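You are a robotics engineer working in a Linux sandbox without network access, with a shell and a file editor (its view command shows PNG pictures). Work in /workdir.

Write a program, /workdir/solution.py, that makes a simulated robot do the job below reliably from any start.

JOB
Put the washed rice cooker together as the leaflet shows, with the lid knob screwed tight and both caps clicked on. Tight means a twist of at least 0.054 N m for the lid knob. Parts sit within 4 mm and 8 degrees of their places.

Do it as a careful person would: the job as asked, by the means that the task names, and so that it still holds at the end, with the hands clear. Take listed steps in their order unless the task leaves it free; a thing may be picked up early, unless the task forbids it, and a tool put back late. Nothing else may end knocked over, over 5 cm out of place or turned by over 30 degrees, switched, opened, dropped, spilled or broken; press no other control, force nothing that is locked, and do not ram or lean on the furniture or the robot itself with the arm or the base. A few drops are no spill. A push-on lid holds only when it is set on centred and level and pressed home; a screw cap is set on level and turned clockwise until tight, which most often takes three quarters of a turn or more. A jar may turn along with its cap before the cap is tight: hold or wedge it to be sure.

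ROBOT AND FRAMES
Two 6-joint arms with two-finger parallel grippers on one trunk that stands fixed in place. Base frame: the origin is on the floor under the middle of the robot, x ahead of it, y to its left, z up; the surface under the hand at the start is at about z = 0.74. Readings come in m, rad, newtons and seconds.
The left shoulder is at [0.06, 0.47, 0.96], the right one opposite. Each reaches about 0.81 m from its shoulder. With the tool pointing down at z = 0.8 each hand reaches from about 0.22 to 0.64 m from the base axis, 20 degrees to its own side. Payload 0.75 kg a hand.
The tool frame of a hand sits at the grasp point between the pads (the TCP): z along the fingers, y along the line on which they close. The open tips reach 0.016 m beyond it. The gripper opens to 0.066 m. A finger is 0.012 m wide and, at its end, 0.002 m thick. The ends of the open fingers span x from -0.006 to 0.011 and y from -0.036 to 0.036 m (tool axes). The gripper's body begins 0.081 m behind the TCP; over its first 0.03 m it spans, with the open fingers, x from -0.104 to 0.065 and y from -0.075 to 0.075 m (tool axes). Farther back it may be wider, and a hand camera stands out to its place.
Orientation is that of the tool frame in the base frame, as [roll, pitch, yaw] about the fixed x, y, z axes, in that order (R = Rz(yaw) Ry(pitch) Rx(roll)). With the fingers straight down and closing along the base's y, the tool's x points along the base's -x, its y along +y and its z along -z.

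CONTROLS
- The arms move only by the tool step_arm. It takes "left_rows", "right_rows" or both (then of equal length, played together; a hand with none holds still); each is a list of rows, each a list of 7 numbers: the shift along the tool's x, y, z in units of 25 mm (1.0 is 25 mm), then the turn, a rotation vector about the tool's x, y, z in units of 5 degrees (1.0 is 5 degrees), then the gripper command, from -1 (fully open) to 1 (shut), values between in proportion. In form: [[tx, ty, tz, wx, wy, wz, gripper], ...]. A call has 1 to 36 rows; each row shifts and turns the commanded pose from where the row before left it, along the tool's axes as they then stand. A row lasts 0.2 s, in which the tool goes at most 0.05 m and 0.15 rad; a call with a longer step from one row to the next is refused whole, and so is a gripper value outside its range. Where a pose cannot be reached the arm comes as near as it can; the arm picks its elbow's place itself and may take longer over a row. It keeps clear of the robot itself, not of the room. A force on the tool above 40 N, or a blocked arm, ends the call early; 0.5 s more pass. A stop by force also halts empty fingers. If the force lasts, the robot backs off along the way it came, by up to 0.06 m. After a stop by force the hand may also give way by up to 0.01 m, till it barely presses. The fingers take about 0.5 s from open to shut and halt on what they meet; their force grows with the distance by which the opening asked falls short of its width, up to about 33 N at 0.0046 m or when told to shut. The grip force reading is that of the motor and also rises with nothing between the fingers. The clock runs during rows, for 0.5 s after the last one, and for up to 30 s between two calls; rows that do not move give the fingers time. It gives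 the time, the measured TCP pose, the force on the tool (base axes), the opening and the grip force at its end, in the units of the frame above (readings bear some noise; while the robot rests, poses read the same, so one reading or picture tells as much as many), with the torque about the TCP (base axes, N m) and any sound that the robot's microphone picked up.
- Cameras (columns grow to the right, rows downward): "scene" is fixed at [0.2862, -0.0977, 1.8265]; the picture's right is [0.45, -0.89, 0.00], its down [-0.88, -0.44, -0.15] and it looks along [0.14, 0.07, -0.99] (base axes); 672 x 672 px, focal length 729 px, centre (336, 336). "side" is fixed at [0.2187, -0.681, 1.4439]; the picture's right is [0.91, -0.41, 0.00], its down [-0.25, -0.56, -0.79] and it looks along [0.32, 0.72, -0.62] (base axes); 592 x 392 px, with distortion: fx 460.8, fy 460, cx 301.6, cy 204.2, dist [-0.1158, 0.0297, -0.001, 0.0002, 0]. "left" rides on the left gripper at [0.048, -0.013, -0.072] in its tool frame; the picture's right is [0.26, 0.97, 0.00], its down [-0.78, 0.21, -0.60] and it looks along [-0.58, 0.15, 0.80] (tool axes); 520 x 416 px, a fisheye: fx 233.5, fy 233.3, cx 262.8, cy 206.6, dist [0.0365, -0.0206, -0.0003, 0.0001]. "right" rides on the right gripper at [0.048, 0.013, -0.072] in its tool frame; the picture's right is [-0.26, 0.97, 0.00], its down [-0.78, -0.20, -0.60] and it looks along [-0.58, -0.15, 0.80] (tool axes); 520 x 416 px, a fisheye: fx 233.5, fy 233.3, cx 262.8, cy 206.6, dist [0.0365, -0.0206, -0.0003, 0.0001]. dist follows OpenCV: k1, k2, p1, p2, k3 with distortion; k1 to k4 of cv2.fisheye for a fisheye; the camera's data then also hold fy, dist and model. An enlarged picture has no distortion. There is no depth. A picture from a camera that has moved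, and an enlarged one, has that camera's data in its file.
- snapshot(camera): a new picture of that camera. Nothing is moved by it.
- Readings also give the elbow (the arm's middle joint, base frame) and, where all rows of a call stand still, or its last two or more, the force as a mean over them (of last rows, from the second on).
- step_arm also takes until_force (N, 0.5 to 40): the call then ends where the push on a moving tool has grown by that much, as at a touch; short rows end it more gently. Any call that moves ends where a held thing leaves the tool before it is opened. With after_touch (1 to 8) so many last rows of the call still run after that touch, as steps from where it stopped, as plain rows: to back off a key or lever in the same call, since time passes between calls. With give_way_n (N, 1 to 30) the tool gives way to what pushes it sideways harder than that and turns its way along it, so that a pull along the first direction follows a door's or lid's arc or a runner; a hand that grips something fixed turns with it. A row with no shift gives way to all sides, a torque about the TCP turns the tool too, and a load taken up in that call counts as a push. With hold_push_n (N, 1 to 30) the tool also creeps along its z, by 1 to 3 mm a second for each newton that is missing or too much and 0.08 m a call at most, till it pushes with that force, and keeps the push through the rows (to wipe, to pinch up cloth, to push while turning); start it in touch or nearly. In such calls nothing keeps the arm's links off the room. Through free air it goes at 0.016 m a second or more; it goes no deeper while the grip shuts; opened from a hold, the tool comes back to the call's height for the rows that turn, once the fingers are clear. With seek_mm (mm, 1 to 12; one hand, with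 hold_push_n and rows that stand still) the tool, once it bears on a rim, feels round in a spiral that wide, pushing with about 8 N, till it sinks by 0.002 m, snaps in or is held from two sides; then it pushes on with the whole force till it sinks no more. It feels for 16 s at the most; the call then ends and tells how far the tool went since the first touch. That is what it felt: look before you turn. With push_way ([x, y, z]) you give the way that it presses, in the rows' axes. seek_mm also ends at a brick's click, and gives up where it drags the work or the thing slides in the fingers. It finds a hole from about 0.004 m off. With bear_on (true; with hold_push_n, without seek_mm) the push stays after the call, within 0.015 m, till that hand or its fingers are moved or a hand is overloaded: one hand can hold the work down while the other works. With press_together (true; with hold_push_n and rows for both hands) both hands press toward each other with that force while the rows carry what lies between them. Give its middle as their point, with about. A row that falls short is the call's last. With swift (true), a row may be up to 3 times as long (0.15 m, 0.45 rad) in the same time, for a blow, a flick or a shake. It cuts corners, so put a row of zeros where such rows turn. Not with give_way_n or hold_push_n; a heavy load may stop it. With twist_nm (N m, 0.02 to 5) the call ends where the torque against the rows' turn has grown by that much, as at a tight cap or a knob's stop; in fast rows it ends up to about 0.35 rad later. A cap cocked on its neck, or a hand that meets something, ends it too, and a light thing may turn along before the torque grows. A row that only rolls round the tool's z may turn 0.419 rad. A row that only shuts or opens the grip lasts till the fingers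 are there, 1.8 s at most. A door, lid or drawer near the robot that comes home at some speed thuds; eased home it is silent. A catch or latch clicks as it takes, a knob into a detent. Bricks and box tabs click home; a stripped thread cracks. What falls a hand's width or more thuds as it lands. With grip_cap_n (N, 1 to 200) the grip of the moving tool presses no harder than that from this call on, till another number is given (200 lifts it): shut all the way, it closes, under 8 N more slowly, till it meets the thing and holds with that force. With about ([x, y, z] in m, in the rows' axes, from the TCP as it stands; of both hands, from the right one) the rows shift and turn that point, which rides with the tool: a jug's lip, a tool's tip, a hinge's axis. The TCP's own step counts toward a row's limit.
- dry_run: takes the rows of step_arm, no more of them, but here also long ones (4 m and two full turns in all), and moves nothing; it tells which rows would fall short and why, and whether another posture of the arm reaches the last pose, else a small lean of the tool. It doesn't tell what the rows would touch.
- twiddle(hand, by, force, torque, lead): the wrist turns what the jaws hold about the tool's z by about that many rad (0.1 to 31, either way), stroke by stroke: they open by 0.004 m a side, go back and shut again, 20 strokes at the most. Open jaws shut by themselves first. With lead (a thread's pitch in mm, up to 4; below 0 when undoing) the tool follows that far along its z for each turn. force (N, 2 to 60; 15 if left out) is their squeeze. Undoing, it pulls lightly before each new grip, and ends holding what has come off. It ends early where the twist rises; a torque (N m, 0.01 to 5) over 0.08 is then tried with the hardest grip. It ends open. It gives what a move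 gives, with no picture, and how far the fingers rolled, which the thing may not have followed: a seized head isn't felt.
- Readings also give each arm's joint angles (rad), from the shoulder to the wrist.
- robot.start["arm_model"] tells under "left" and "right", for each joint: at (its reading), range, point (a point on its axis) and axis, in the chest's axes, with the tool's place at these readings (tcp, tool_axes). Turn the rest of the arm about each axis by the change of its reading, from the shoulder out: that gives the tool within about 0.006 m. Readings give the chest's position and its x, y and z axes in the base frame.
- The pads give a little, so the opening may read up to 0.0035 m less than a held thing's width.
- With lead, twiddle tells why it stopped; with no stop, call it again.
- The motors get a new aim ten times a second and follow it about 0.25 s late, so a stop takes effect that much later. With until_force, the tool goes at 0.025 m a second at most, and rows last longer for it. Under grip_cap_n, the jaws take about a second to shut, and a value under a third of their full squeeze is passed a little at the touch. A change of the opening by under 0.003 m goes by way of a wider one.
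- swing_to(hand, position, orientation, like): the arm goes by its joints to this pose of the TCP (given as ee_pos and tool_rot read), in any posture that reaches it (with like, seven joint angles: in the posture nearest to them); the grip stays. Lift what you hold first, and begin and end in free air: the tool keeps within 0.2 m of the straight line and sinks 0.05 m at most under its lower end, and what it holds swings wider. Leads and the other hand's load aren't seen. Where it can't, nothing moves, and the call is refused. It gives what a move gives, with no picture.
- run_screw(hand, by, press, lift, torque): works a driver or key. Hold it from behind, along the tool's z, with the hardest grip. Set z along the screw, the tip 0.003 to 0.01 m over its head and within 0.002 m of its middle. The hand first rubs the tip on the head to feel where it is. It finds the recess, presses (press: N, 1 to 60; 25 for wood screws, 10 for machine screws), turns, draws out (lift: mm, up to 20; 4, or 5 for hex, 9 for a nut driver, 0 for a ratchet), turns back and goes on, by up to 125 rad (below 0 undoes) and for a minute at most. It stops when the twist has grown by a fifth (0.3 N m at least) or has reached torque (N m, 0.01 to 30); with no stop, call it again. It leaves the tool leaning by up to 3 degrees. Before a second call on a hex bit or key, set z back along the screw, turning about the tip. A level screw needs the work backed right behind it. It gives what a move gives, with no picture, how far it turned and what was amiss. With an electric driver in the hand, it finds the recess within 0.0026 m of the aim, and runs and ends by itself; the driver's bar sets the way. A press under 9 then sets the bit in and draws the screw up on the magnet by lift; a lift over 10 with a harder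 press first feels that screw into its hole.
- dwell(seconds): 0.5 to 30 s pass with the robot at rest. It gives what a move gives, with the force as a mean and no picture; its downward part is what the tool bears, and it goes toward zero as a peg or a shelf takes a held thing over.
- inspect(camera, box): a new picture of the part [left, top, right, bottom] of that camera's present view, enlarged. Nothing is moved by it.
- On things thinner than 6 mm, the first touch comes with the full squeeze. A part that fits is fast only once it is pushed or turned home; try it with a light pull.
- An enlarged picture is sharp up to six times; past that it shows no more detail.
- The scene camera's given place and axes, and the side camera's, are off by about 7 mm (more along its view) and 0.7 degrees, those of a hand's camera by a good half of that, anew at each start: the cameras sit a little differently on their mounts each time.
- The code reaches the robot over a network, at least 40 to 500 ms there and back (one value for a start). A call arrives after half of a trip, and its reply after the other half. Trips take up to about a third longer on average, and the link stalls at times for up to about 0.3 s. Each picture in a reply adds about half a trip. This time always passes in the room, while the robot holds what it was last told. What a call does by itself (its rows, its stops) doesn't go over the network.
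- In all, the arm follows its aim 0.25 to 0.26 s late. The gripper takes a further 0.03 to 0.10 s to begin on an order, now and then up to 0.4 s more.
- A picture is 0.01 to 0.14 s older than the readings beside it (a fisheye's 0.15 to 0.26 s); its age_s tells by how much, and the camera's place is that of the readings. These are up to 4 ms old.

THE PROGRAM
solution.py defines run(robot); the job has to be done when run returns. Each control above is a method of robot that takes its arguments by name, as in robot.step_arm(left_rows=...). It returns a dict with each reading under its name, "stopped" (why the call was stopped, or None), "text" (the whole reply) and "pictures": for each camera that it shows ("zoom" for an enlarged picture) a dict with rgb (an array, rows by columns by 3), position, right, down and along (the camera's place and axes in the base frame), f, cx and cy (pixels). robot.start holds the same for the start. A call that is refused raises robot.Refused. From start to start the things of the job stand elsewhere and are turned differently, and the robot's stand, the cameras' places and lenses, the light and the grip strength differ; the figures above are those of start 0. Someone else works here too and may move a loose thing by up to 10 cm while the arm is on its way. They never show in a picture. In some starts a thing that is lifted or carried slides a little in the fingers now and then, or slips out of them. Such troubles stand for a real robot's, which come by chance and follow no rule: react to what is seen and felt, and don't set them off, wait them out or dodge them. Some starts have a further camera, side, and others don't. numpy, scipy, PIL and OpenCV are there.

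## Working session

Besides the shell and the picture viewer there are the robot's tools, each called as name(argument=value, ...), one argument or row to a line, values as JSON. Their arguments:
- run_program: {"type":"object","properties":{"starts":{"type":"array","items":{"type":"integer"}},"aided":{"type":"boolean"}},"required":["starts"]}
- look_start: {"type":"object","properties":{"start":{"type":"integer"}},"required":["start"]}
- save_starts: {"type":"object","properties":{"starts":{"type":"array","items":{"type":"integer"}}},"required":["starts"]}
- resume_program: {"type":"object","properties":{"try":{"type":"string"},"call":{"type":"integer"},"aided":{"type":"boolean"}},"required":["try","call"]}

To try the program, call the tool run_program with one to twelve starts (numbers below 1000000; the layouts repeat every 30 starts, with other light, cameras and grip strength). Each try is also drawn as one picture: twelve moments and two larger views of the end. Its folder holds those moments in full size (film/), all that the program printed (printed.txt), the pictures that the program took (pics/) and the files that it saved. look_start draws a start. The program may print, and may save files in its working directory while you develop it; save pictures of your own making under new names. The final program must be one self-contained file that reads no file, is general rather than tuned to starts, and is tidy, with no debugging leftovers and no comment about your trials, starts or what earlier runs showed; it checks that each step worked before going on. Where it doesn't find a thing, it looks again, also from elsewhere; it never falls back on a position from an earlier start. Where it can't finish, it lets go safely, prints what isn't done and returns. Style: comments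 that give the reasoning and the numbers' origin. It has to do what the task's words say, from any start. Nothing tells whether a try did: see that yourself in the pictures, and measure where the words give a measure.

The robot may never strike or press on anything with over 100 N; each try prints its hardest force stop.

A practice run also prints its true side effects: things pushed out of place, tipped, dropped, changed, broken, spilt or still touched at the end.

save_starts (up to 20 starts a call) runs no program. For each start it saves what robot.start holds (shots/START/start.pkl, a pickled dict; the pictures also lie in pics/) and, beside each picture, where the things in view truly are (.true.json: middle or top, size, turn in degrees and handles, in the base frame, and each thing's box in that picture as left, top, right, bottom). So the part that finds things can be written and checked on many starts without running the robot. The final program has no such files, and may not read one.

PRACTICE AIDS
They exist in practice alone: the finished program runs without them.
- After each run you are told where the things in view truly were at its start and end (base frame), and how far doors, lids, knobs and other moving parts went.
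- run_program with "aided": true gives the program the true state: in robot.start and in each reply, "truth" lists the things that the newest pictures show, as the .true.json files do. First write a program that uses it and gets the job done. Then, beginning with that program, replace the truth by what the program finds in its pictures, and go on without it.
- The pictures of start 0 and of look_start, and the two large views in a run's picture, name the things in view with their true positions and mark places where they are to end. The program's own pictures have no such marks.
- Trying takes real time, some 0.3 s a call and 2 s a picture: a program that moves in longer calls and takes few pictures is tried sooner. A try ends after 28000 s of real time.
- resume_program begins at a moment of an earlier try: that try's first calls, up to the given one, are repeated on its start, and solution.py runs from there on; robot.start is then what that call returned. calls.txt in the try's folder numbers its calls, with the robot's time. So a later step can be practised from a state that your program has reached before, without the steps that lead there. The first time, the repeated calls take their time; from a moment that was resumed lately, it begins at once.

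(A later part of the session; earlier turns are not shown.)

```bash
cd /workdir && ls && wc -l src/*.py && cat exp/e13.py && cat dev/hook.py
```

```text
dev
exp
notes.txt
pics
runs
shots
solution.py
src
start0
t1.py
t2.py
t3.py
t4.py
t5.py
t6.py
t7.py
t8.py
t9.py
v
  100 src/10_math.py
  165 src/20_shape.py
  210 src/30_view.py
  314 src/40_arm.py
   75 src/50_things.py
   66 src/55_room.py
  149 src/60_cell.py
  196 src/70_plan.py
   85 src/75_survey.py
  231 src/80_hands.py
  132 src/90_job.py
 1723 total
def _find(c,part):
    for a in c.arms: c.park(a)
    c.scene_view();set_truth(c,c.robot,[part]);tr(c,part.name)
Survey.find=_find
def experiment(robot):
    c=begin(robot);c.scene_view();set_truth(c,robot,c.parts);save_state(c,'s0.pkl')
    for i,p in enumerate(c.parts):
        ok=c.fit(p);note('FIT',p.name,ok,c.fast);tr(c,p.name);save_state(c,f's{i+1}.pkl')
        if not ok: break
    for a in c.arms: c.park(a)
import pickle,time,sys,traceback,copy
np.set_printoptions(precision=1,suppress=True,linewidth=170)
LOG=[];_T0=time.time();_NOTES=open('notes.txt','w');_CALLS=[0]
def note(*a):
    print('[%d %.0fs]'%(_CALLS[0],time.time()-_T0),*a,file=_NOTES,flush=True)
_view=Arm.view
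def _v(self,box=None):
    v=_view(self,box);LOG.append(dict(kind='view',cam=self.name,n=_CALLS[0],rgb=v.rgb,lens={k:getattr(v,k) for k in('size','focal','centre','fisheye','dist','pose')},tool=v.tool,creep=v.tool[:3,3]-self.pose()[:3,3],width=self.width,joints=self.joints,tag=TAG[0]));return v
Arm.view=_v
_sview=Cell.scene_view
def _s(self,*a,**k):
    v=_sview(self,*a,**k)
    if v: LOG.append(dict(kind='view',cam='scene',n=_CALLS[0],rgb=v.rgb,lens={k:getattr(v,k) for k in('size','focal','centre','fisheye','dist','pose')},tag=TAG[0]))
    return v
Cell.scene_view=_s
TAG=['']
class Spy:
    def __init__(s,r): s.r=r;s.start=r.start;s.Refused=r.Refused;s.truth={t['name']:t for t in r.start.get('truth',[])}
    def __getattr__(s,k):
        def f(**a):
            _CALLS[0]+=1;r=getattr(s.r,k)(**a)
            for t in r.get('truth') or []: s.truth[t['name']]=t
            if k not in('snapshot','inspect'):
                LOG.append(dict(kind=k,n=_CALLS[0],args=a,reply={x:y for x,y in r.items() if x!='pictures'},tag=TAG[0]))
                extra=[l for l in r['text'].split('\n') if not l.startswith(('stops so far','time','left_','right_','chest','left joints','right joints','stops so far'))]
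                extra=[l for l in extra if l]
                if extra or r['stopped']: note('   >>',r['stopped'],'|'.join(extra)[:400])
            return r
        return f
def mark(views,shape,pose):
    for v in views:
        for e in LOG[::-1]:
            if e['kind']=='view' and e['rgb'] is v.rgb: e.setdefault('marks',[]).append(v.edges(shape,pose)[2]);break
def save_state(c,name,**more):
    plain=lambda o:{k:v for k,v in o.__dict__.items() if isinstance(v,(np.ndarray,float,int,str,set))or k=='sightings'}
    pickle.dump(dict(objs=[plain(o) for o in [c]+c.arms],things={k:t.pose for k,t in c.things.items()},flat={p.name:p.lies_flat for p in c.parts},start=START[0],more=more),open(name,'wb'))
    note('SAVED',name,'after call',_CALLS[0])
def load_state(robot,name,cls=None):
    d=pickle.load(open(name,'rb'));now=robot.start;robot.start=START[0]=d['start']
    c=(cls or Job)(robot);robot.start=now
    for o,x in zip([c]+c.arms,d['objs']): o.__dict__.update(x)
    c.scene_lens.pose=c.scene_fix@c.scene_given;c.things.pop('unknown',0)
    c.things['stand']=Thing('stand',stand_shape());c.things['trunk']=Thing('trunk', Shape().block(cuboid(-200, 195, -700, 700, 500, 820), spacing=0))
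    for k,p in d['things'].items():
        if k in c.things: c.things[k].pose=p
    for a in c.arms: a.take_reading(now)
    for p in c.parts: p.lies_flat=d.get('flat',{}).get(p.name,True)
    for a in c.arms: a.heard=''
    c.more=d['more'];return c
START=[None]
def run(robot):
    robot=Spy(robot)
    if 'arm_model' in robot.start and 'scene' in robot.start.get('pictures',{}): pickle.dump(robot.start,open('start.pkl','wb'));START[0]=robot.start
    try: experiment(robot)
    except Exception: note(traceback.format_exc())
    finally: note('end');pickle.dump(LOG,open('log2.pkl','wb'))
TN={'lid':'cooker lid','paddle':'rice paddle'}
def set_truth(c,robot,parts):
    T=robot.truth;ck=np.r_[np.array(T['rice cooker']['centre'][:2])-[-.015,.011],.75];c.things.pop('unknown',0)
    for part in parts:
        t=T[TN.get(part.name,part.name)]
        R=turns(Z,(t['yaw']+90)*DEG);tl=t['tilt']*DEG
        if t['tilt']==90: R=R@turn((X if part.name=='paddle holder' else Y)*tl)
        elif t['tilt']>5: R=turn(Y*tl*(1 if part.name=='lid' else -1))@R
        part.pose=frame(R,np.array(t['centre'])-ck-R@part.middle);c.things[part.name]=part;part.lies_flat=t['tilt'] in(0,90) and t['centre'][2]<.80
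    c.things['stand']=Thing('stand',stand_shape(),shift([-.16,-.276,0]));c.things['trunk']=Thing('trunk', Shape().block(cuboid(-200, 195, -700, 700, 500, 820), spacing=0),c.arms[0].base)
def begin(robot):
    c=Job(robot)
    for a in c.arms: a.follow([c.rest_joints(a)])
    f=c.find_cooker();note('cooker',f.score,gap(np.eye(4),f.pose)*1e3)
    for a in c.arms:
        c.calibrate(a);c.travel(a,c.rest_joints(a))
    return c

def st(a,tag=''):
    r=a.reply;T=a.pose();f=r.get(a.name+'_mean force',r[a.name+'_contact_force'])
    note(tag,'pad',carry(T,PAD)*1e3,'w %.1f gf %.0f'%(a.width*1e3,r[a.name+'_grasp_force']),'F',np.array(f),'M',np.array(r[a.name+'_ft_torque'])*100)
def desc(m):
    f=lambda T:'%d@%d'%((np.pi-tilt(T))/DEG,heading(T[:3,2])/DEG)
    return f"{m.arm.name[0].upper()}w{m.width*1e3:.0f}:{f(m.pick)}>{f(m.drop)}"
def up(T,h): return shift(Z*h)@T

def tr(c,tag=''):
    T=c.robot.truth
    if T: note('   truth',tag,*[f"{k[:9]} {np.array(T[k]['centre'])*1e3} y{T[k]['yaw']} t{T[k]['tilt']};" for k in ([TN.get(tag,tag)] if tag else ['lid knob','cooker lid','steam basket','inner pot'])+['rice cooker'] if k in T])
```

```bash
cd /workdir && cat src/00* src/10_math.py src/20_shape.py src/30_view.py
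```

```text
import copy
import itertools

import cv2
import numpy as np
from scipy.optimize import least_squares, nnls
from scipy.spatial import ConvexHull
from scipy.spatial.transform import Rotation

MM = 1e-3
DEG = np.pi / 180
X, Y, Z = np.eye(3)


# ---------------------------------------------------------------- poses

def turn(vector):
    return cv2.Rodrigues(np.asarray(vector, float))[0]


def turn_vector(matrix):
    return Rotation.from_matrix(matrix[:3, :3]).as_rotvec()


def turns(axis, angles):
    """Rotation matrices about one axis."""
    cross = np.cross(np.eye(3), axis)
    angles = np.asarray(angles, float)[..., None, None]
    return np.eye(3) + np.sin(angles) * cross + (1 - np.cos(angles)) * (cross @ cross)


def frame(rotation=np.eye(3), place=(0, 0, 0)):
    """A pose, or a stack of poses."""
    pose = np.zeros(np.broadcast_shapes(rotation.shape[:-2], np.shape(place)[:-1]) + (4, 4))
    pose[..., :3, :3], pose[..., :3, 3], pose[..., 3, 3] = rotation, place, 1
    return pose


def shift(vector):
    return frame(place=vector)


def spin(vector):
    return frame(turn(vector))


def inverse(pose):
    back = pose[..., :3, :3].swapaxes(-1, -2)
    return frame(back, -(back @ pose[..., :3, 3:])[..., 0])


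def carry(pose, points):
    if pose.ndim > 2:
        return points @ pose[..., :3, :3].swapaxes(-1, -2) + pose[..., None, :3, 3]
    return np.asarray(points, float) @ pose[:3, :3].T + pose[:3, 3]


def nudged(pose, step):
    """The pose shifted by step[:3] and turned about its own origin by step[3:], in the outer axes."""
    return frame(turn(step[3:]) @ pose[:3, :3], pose[:3, 3] + step[:3])


def gap(a, b):
    """The step that takes pose a to pose b (see nudged)."""
    return np.r_[b[:3, 3] - a[:3, 3], turn_vector(b[:3, :3] @ a[:3, :3].T)]


def norm(vectors):
    return np.linalg.norm(vectors, axis=-1)


def unit(vectors):
    return vectors / (norm(vectors)[..., None] + 1e-12)


def dot(a, b):
    return (a * b).sum(-1)


def heading(vector):
    return np.arctan2(vector[..., 1], vector[..., 0])


def wrap(angle, period=2 * np.pi):
    return (angle + period / 2) % period - period / 2


def tilt(pose):
    return np.arccos(np.clip(pose[..., 2, 2], -1, 1))



def between(a, b, count):
    """Poses on the straight way from a to b, without a."""
    return np.array([nudged(a, gap(a, b) * share) for share in np.arange(1, count + 1) / count])


def tool_pose(place, course, lean=0.0):
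    """Fingers down, then leant so that they point along the course. The hand's camera is on the near side."""
    return frame(turns(Z, course) @ turns(Y, np.pi - lean), place)

# ---------------------------------------------------------------- shapes

def cuboid(x0, x1, y0, y1, z0, z1):
    return [[(x0, y0, z), (x1, y0, z), (x1, y1, z), (x0, y1, z)] for z in (z0, z1)]


class Shape:
    """A rigid thing as the edges that a picture shows of it and the solids that hide them.

    Sizes are given in mm. An edge sample is a row of: point, tangent, the normals of the two faces
    that meet there, and the radius to which the edge is rounded.
    """

    def __init__(self):
        self.edges, self.blocks, self.cones, self.turned = np.zeros((0, 13)), [], [], []
        self.skin = np.zeros((0, 3))  # points on its surface

    def add_edge(self, points, tangent, face_a, face_b, radius):
        columns = [np.broadcast_to(c, points.shape) for c in (points, tangent, face_a, face_b)]
        self.edges = np.vstack([self.edges, np.column_stack(columns + [np.full(len(points), radius)])])

    def convex(self, ends, radius, spacing, sign):
        """Adds the edges of the solid between two like polygons and gives its planes."""
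        a, b = np.array(ends, float) * MM
        n = len(a)
        faces = [a, b] + [np.array([a[i], a[(i + 1) % n], b[(i + 1) % n], b[i]]) for i in range(n)]
        normals = [unit(np.cross(f[1] - f[0], f[2] - f[0]) * 1e6) for f in faces]
        normals = [m * np.sign(m @ (f[0] - np.vstack([a, b]).mean(0))) for m, f in zip(normals, faces)]
        for i in range(n if spacing else 0):
            j = (i + 1) % n
            for p, q, f, g in ((a[i], a[j], 0, i + 2), (b[i], b[j], 1, i + 2), (a[j], b[j], i + 2, j + 2)):
                count = max(1, int(norm(q - p) / MM / spacing + 0.37))
                share = 0.08 + 0.84 * (np.arange(count) + 0.5) / count
                self.add_edge(p + share[:, None] * (q - p), unit(q - p), sign * normals[f], sign * normals[g],
                              radius * MM)
        return np.array([[*m, m @ f[0]] for m, f in zip(normals, faces)])

    def block(self, ends, radius=0.0, hollow=None, spacing=1.5):
        outer = self.convex(ends, radius, spacing, 1)
        inner = None
        if hollow is not None:
            inner = self.convex(hollow, 0, spacing, -1)
            # The hollow's mouth lies in a face of the block, which is one of the faces at its edges.
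            for plane in outer:
                for columns in (slice(6, 9), slice(9, 12)):
                    at_mouth = abs(self.edges[:, :3] @ plane[:3] - plane[3]) < 1e-6
                    self.edges[at_mouth & (self.edges[:, columns] @ plane[:3] < -0.999), columns] = plane[:3]
                inner[abs(inner - plane).max(1) < 1e-6, 3] += 1
            inner[:, 3] += 0.05 * MM
        self.blocks.append((outer, inner))
        low, high = np.array(ends, float) * MM
        rings = np.linspace(low, high, 5)
        self.skin = np.vstack([self.skin, np.linspace(rings, np.roll(rings, 1, 1), 4, False).reshape(-1, 3)])
        return self

    def hull(self, points):
        """A solid that only hides things."""
        self.blocks.append((ConvexHull(np.array(points, float) * MM).equations * [1, 1, 1, -1], None))
        return self

    def lathe(self, profile, at=(0, 0), count=48):
        """A turned solid about z. The profile (r, z, rounding) runs outward below and inward on top.

        A corner without a rounding shows no usable edge.
        """
        corners = np.array([p[:2] for p in profile], float) * MM
        along = unit(np.diff(corners, axis=0) * 1e3)
        outward = np.column_stack([along[:, 1], -along[:, 0]])
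        angle = np.arange(count) * 2 * np.pi / count
        radial = np.column_stack([np.cos(angle), np.sin(angle), 0 * angle])
        middle = np.array([*at, 0]) * MM
        for i in range(1, len(profile) - 1):
            if len(profile[i]) == 3:
                faces = [radial * r + Z * z for r, z in outward[i - 1:i + 1]]
                self.add_edge(middle + radial * corners[i, 0] + Z * corners[i, 1], np.cross(Z, radial), *faces,
                              profile[i][2] * MM)
        self.cones += [(middle, *p, *q) for p, q in zip(corners, corners[1:])]
        self.turned.append((middle, np.vstack([corners[:1] * [0, 1], corners, corners[-1:] * [0, 1]])))
        self.skin = np.vstack([self.skin] + [middle + r * radial[::count // 16] + z * Z for r, z in corners if r])
        return self

    def distance(self, points):
        """From each point to the solid, below zero inside. Off a block's corners it comes out a little short."""
        least = np.full(len(points), np.inf)
        for outer, inner in self.blocks:
            away = (points @ outer[:, :3].T - outer[:, 3]).max(1)
            if inner is not None:
                away = np.maximum(away, (inner[:, 3] - points @ inner[:, :3].T).min(1))
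            least = np.minimum(least, away)
        for middle, corners in self.turned:
            r, z = norm(points[:, :2] - middle[:2]), points[:, 2]
            square, inside = np.full(len(points), np.inf), np.zeros(len(points), bool)
            for (r0, z0), (dr, dz) in zip(corners, np.diff(corners, axis=0)):
                if dr or dz:
                    share = np.clip(((r - r0) * dr + (z - z0) * dz) / (dr * dr + dz * dz), 0, 1)
                    square = np.minimum(square, (r - r0 - share * dr) ** 2 + (z - z0 - share * dz) ** 2)
                if dz:
                    inside ^= ((z > z0) != (z > z0 + dz)) & (r < r0 + (z - z0) * dr / dz)
            least = np.minimum(least, np.where(inside, -1, 1) * np.sqrt(square))
        return least

    def hides(self, eye, points):
        ray = points - eye
        end = 1 - 0.3 * MM / norm(ray)
        hidden = np.zeros(len(points), bool)

        def span(planes):
            rate = ray @ planes[:, :3].T + 1e-12
            meet = (planes[:, 3] - planes[:, :3] @ eye) / rate
            return (np.where(rate < 0, meet, 0).max(1).clip(0),
                    np.minimum(np.where(rate > 0, meet, 1).min(1), end))

        for outer, inner in self.blocks:
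            enter, leave = span(outer)
            hit = enter < leave
            if inner is not None:
                free_from, free_to = span(inner)
                hit &= (free_from > enter) | (free_to < leave)
            hidden |= hit
        for middle, r0, z0, r1, z1 in self.cones:
            start = eye - middle
            if abs(z1 - z0) < 1e-6:
                t = (z0 - start[2]) / (ray[:, 2] + 1e-12)
                r = norm(start[:2] + t[:, None] * ray[:, :2])
                hidden |= (t > 0) & (t < end) & ((r - r0) * (r - r1) < 0)
                continue
            slope = (r1 - r0) / (z1 - z0)
            r_start, r_rate = r0 + slope * (start[2] - z0), slope * ray[:, 2]
            a = dot(ray[:, :2], ray[:, :2]) - r_rate ** 2 + 1e-15
            b = ray[:, :2] @ start[:2] - r_start * r_rate
            square = b * b - a * (start[:2] @ start[:2] - r_start ** 2)
            for root in (-1, 1):
                t = (-b + root * np.sqrt(abs(square))) / a
                z = start[2] + t * ray[:, 2]
                hidden |= (square > 0) & (t > 0) & (t < end) & ((z - z0) * (z - z1) < 0)
        return hidden

    def outline(self, eye):
        """Edge points and tangents as seen from the eye, a point just outside of each, and whether
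        the edge faces the eye at all and is a border of the silhouette."""
        point, tangent, a, b, radius = np.split(self.edges, [3, 6, 9, 12], axis=1)
        sight = unit(point - eye)
        shows_a, shows_b = dot(a, sight) < 0, dot(b, sight) < 0
        middle = unit(a + b)
        # On a rounded edge the silhouette lies where the sight line grazes the rounding.
        graze = unit(np.cross(tangent, sight))
        graze *= np.sign(dot(graze, middle))[:, None]
        border = shows_a != shows_b
        seen = point + radius * (np.where(border[:, None], graze, middle) - middle / dot(middle, a)[:, None])
        rows = [(seen, tangent, point + 0.15 * MM * middle, shows_a | shows_b, border)]
        for centre, r0, z0, r1, z1 in self.cones:
            if z1 - z0 > max(2 * abs(r1 - r0), 4 * MM) and min(r0, r1) > 0:
                start = eye - centre
                cosine = (r0 + (r1 - r0) / (z1 - z0) * (start[2] - z0)) / (norm(start[:2]) + 1e-9)
                share = np.linspace(0.2, 0.8, int(np.clip((z1 - z0) / (2 * MM) + 0.37, 3, 10)))[:, None]
                for side in (-1, 1):
                    angle = heading(start) + side * np.arccos(np.clip(cosine, -1, 1))
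                    radial = np.array([np.cos(angle), np.sin(angle), 0])
                    low, high = centre + r0 * radial + z0 * Z, centre + r1 * radial + z1 * Z
                    line = low + share * (high - low)
                    there = np.full(len(line), abs(cosine) < 0.95)
                    rows.append((line, 0 * line + unit(high - low), line + 0.15 * MM * radial, there, there))
        return [np.concatenate(column) for column in zip(*rows)]


# ---------------------------------------------------------------- pictures

PIXEL_ORIGIN = 0.5  # the cameras' data count from a pixel's corner, arrays from its middle
EDGE_STEP = 0.12  # a step in brightness of this share counts as half an edge


class Lens:
    """A camera's projection and its pose in the world."""

    def __init__(self, picture):
        self.size = np.array(picture['rgb'].shape[1::-1])
        self.focal = np.array([picture['f'], picture.get('fy', picture['f'])])
        self.centre = np.array([picture['cx'], picture['cy']]) - PIXEL_ORIGIN
        self.fisheye = picture.get('model') == 'fisheye'
        self.dist = np.array(picture.get('dist', np.zeros(5)), float)
        axes = np.column_stack([picture['right'], picture['down'], picture['along']])
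        self.pose = frame(Rotation.from_matrix(axes).as_matrix(), picture['position'])

    @property
    def eye(self):
        return self.pose[:3, 3]

    def pixels(self, points):
        local = (points - self.eye) @ self.pose[:3, :3]
        k = self.dist
        if self.fisheye:
            off_axis = norm(local[..., :2]) + 1e-12
            angle = np.arctan2(off_axis, local[..., 2])
            flat = local[..., :2] * (angle * np.polyval([*k[3::-1], 1], angle ** 2) / off_axis)[..., None]
        else:
            flat = local[..., :2] / np.maximum(local[..., 2:], 1e-4)
            flat = flat * np.polyval([k[1], k[0], 1], np.minimum(dot(flat, flat), 1.5))[..., None]
        return flat * self.focal + self.centre

    def rays(self, pixels):
        """Sight lines through pixels of a picture without distortion."""
        flat = (np.asarray(pixels, float) - self.centre) / self.focal
        return np.concatenate([flat, np.ones_like(flat[..., :1])], -1) @ self.pose[:3, :3].T

    def on_level(self, pixels, height):
        ray = self.rays(pixels)
        return self.eye + ray * ((height - self.eye[2]) / ray[..., 2:])

    def box_around(self, point, radius):
        """The square of the picture that holds a ball, moved inside the borders; None if the ball is out of view."""
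        middle = self.pixels(point)
        if (point - self.eye) @ self.pose[:3, 2] < 0.01 or not self.shows(middle):
            return None
        half = np.clip(self.focal[0] * np.arctan(radius / norm(point - self.eye)), 20, self.size.min() / 2 - 1)
        middle = np.clip(middle, half, self.size - half)
        return [int(b) for b in (*(middle - half), *(middle + half))]

    def shows(self, pixels, margin=3):
        inside = ((pixels > margin) & (pixels < self.size - 1 - margin)).all(-1)
        if self.fisheye:
            inside &= norm(pixels - self.centre) < 1.08 * self.focal[0]  # the picture's round border
        return inside


def sample(image, pixels):
    flat = np.ascontiguousarray(pixels.reshape(len(pixels), -1, 2), np.float32)
    values = cv2.remap(image, flat, None, cv2.INTER_LINEAR, borderMode=cv2.BORDER_REPLICATE)
    return values.reshape(pixels.shape[:-1] + image.shape[2:])


class View(Lens):
    """A picture prepared for finding edges. `screens` lists (shape, pose) of what may stand in the way."""

    def __init__(self, picture):
        super().__init__(picture)
        self.rgb = np.ascontiguousarray(picture['rgb'])
        self.screens = []
        # In the logarithm an edge in shadow is as strong as in the light; the offset keeps the grain down.
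        self.tone = np.log(cv2.GaussianBlur(self.rgb.astype(np.float32), (0, 0), 0.8) + 14)
        self.blurred = {}

    def slopes(self, blur):
        """Gradients along columns and rows, of the brightness and of two colour differences."""
        if blur not in self.blurred:
            mix = np.array([[0.33, 0.34, 0.33], [1.0, -1.0, 0], [0.4, 0.4, -0.8]], np.float32)
            image = cv2.GaussianBlur(self.tone @ mix.T, (0, 0), blur)
            scale = np.hypot(blur, 1.2) * 2.5 / 8  # a sharp step of 1 then gives a slope of about 1
            self.blurred[blur] = [cv2.Sobel(image, -1, 1 - i, i, scale=scale) for i in (0, 1)]
        return self.blurred[blur]

    def strength(self, pixels, normals, blur):
        """How clearly an edge with these normals shows at these pixels, from 0 to nearly 1."""
        by_x, by_y = (sample(s, pixels) for s in self.slopes(blur))
        normals = normals.reshape(len(normals), *[1] * (pixels.ndim - 2), 2).astype(np.float32)
        across = norm(by_x * normals[..., :1] + by_y * normals[..., 1:])
        along = norm(by_y * normals[..., :1] - by_x * normals[..., 1:])
        step = np.maximum(across - along, 0)
        return step / (step + EDGE_STEP)

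    def edges(self, shape, pose, spacing=3.0):
        """The visible edge samples of a shape: their index, world points, pixels and normals in the picture."""
        eye = carry(inverse(pose), self.eye)
        point, tangent, outside, facing, _ = shape.outline(eye)
        world = carry(pose, point)
        pixels = self.pixels(world)
        index = np.flatnonzero(facing & self.shows(pixels))
        index = index[~shape.hides(eye, outside[index])]
        for other, place in self.screens:
            if other is not shape and len(index):
                back = inverse(place)
                index = index[~other.hides(carry(back, self.eye), carry(back @ pose, outside[index]))]
        along = unit(self.pixels(world[index] + 1e-4 * tangent[index] @ pose[:3, :3].T) - pixels[index])
        # Samples that crowd in the picture tell nothing new.
        cell = np.column_stack([pixels[index] // spacing, abs(along[:, 0]) > 0.7])
        first = np.sort(np.unique(cell, axis=0, return_index=True)[1])
        index, along = index[first], along[first]
        return index, world[index], pixels[index], along[:, ::-1] * [1, -1]

    def match(self, pixels, normals, reach):
        """For each sample: the offset along its normal to the likeliest edge within reach, and its strength."""
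        blur = 0.7 if reach < 7 else 1.5 if reach < 16 else 3.0
        offsets = np.linspace(-reach, reach, 25)
        lines = pixels[:, None] + offsets[:, None] * normals[:, None]
        aside = normals[:, None, ::-1] * [1, -1] * (1 + blur)
        profile = sum(self.strength(lines + k * aside, normals, blur) for k in (-1, 0, 1)) / 3
        left, here, right = profile[:, :-2], profile[:, 1:-1], profile[:, 2:]
        worth = here * ((here >= left) & (here > right)) * np.exp(-1.5 * (offsets[1:-1] / reach) ** 2)
        best = np.arange(len(pixels)), worth.argmax(1)
        between = (right - left)[best] / (2 * (2 * here - left - right)[best] + 1e-9)
        return offsets[1:-1][best[1]] + np.clip(between, -0.5, 0.5) * reach / 12, here[best] * (worth[best] > 0)

    def rates(self, world, normals, origin):
        """Pixels along each normal per step (see nudged) of a pose with this origin."""
        here = self.pixels(world)
        by_shift = np.column_stack([dot(self.pixels(world + 1e-5 * axis) - here, normals) for axis in (X, Y, Z)]) / 1e-5
        return np.hstack([by_shift, np.cross(world - origin, by_shift)])

    def scale(self, point):
        """Pixels per metre at that point."""
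        return self.focal[0] / norm(point - self.eye)


class Fit:
    """A pose found in pictures: how well the edges agree (0 to 1) and what they tell of it (an inverse covariance)."""

    def __init__(self, pose, score, info, count):
        self.pose, self.score, self.info, self.count = pose, score, info, count


def doubts(pose, pivot, sizes):
    """The spread (see refine) of a pose that may shift along the pivot's axes and turn about them by these sizes."""
    axes = pivot[:3, :3].T
    steps = np.block([[axes, 0 * axes], [np.cross(axes, pose[:3, 3] - pivot[:3, 3]), axes]])
    return steps.T * sizes


def refine(views, shape, pose, spread, reaches=(12, 8, 5, 3, 3), anchor=None):
    """Moves a shape (or one for each view) onto the edges in the views.

    `spread` is the doubt about the anchor pose: 3 shifts and 3 turns, or six likely steps as columns.
    """
    shapes = shape if isinstance(shape, list) else [shape] * len(views)
    anchor = pose if anchor is None else anchor
    spread = np.diag(spread) if np.ndim(spread) == 1 else spread
    prior = np.linalg.inv(spread @ spread.T)
    info, weight = np.zeros((6, 6)), np.zeros(0)
    for reach in reaches:
        rows = []
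        for view, shape in zip(views, shapes):
            _, world, pixels, normals = view.edges(shape, pose)
            if len(world):
                rows.append((view.rates(world, normals, pose[:3, 3]), *view.match(pixels, normals, reach)))
        if not rows:
            return Fit(pose, 0.0, info, 0)
        rates, offsets, strength = (np.concatenate(column) for column in zip(*rows))
        step, pull = np.zeros(6), prior @ gap(pose, anchor)
        for width in (1.0, 0.6, 0.4, 0.3, 0.3):
            weight = strength / (1 + ((offsets - rates @ step) / max(width * reach, 1.2)) ** 2) ** 2
            # Neighbouring samples share their error, so all of them count as some 40 with a pixel of noise.
            trust = weight * min(1, 80 / len(weight)) / max(1, reach / 5) ** 2
            info = rates.T @ (rates * trust[:, None])
            step = np.linalg.solve(info + prior, rates.T @ (offsets * trust) + pull)
        pose = nudged(pose, step)
    return Fit(pose, weight.mean(), info, len(weight))


def slides(view, shape, pose, radius, count=3, level=False):
    """The best few poses among shifts of up to `radius` across the view (or along the level, as on a table)."""
    _, world, pixels, normals = view.edges(shape, pose, spacing=6)
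    if len(world) < 6:
        return []
    keep = np.unique(np.linspace(0, len(world) - 1, 160).astype(int))
    middle = world.mean(0)
    span = max(radius * view.scale(middle), 4)
    pitch = max(span / 24, 2.0)
    ticks = np.arange(-int(span / pitch), int(span / pitch) + 1) * pitch
    moves = np.stack(np.meshgrid(ticks, ticks), -1)
    blur = 1.5 if pitch < 3 else 3.0 if pitch < 6 else 5.0
    worth = view.strength(pixels[keep, None, None] + moves, normals[keep], blur).mean(0)
    peaks = np.argwhere(worth >= cv2.dilate(worth, np.ones((3, 3))))
    peaks = peaks[np.argsort(-worth[tuple(peaks.T)])[:count]]
    basis = np.array([X, Y]) if level else np.linalg.svd((middle - view.eye)[None])[2][1:]
    rate = (view.pixels(middle + 1e-4 * basis) - view.pixels(middle)) / 1e-4
    return [(worth[tuple(p)], shift(moves[tuple(p)] @ np.linalg.inv(rate) @ basis) @ pose) for p in peaks]


def locate(views, shape, guesses, spread, radius, count=3, level=False):
    """The best fit of a shape near any of the guessed poses. The search runs in the first view."""
    starts = [s for guess in guesses for s in slides(views[0], shape, guess, radius, count, level)]
    starts = [pose for _, pose in sorted(starts, key=lambda s: -s[0])[:count]] or guesses[:1]
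    fits = [refine(views, shape, start, spread, (14, 9, 6, 4)) for start in starts]
    best = max(fits, key=lambda f: f.score)
    return refine(views, shape, best.pose, spread, (5, 3, 3), anchor=starts[fits.index(best)])
cat: 'src/00*': No such file or directory
```

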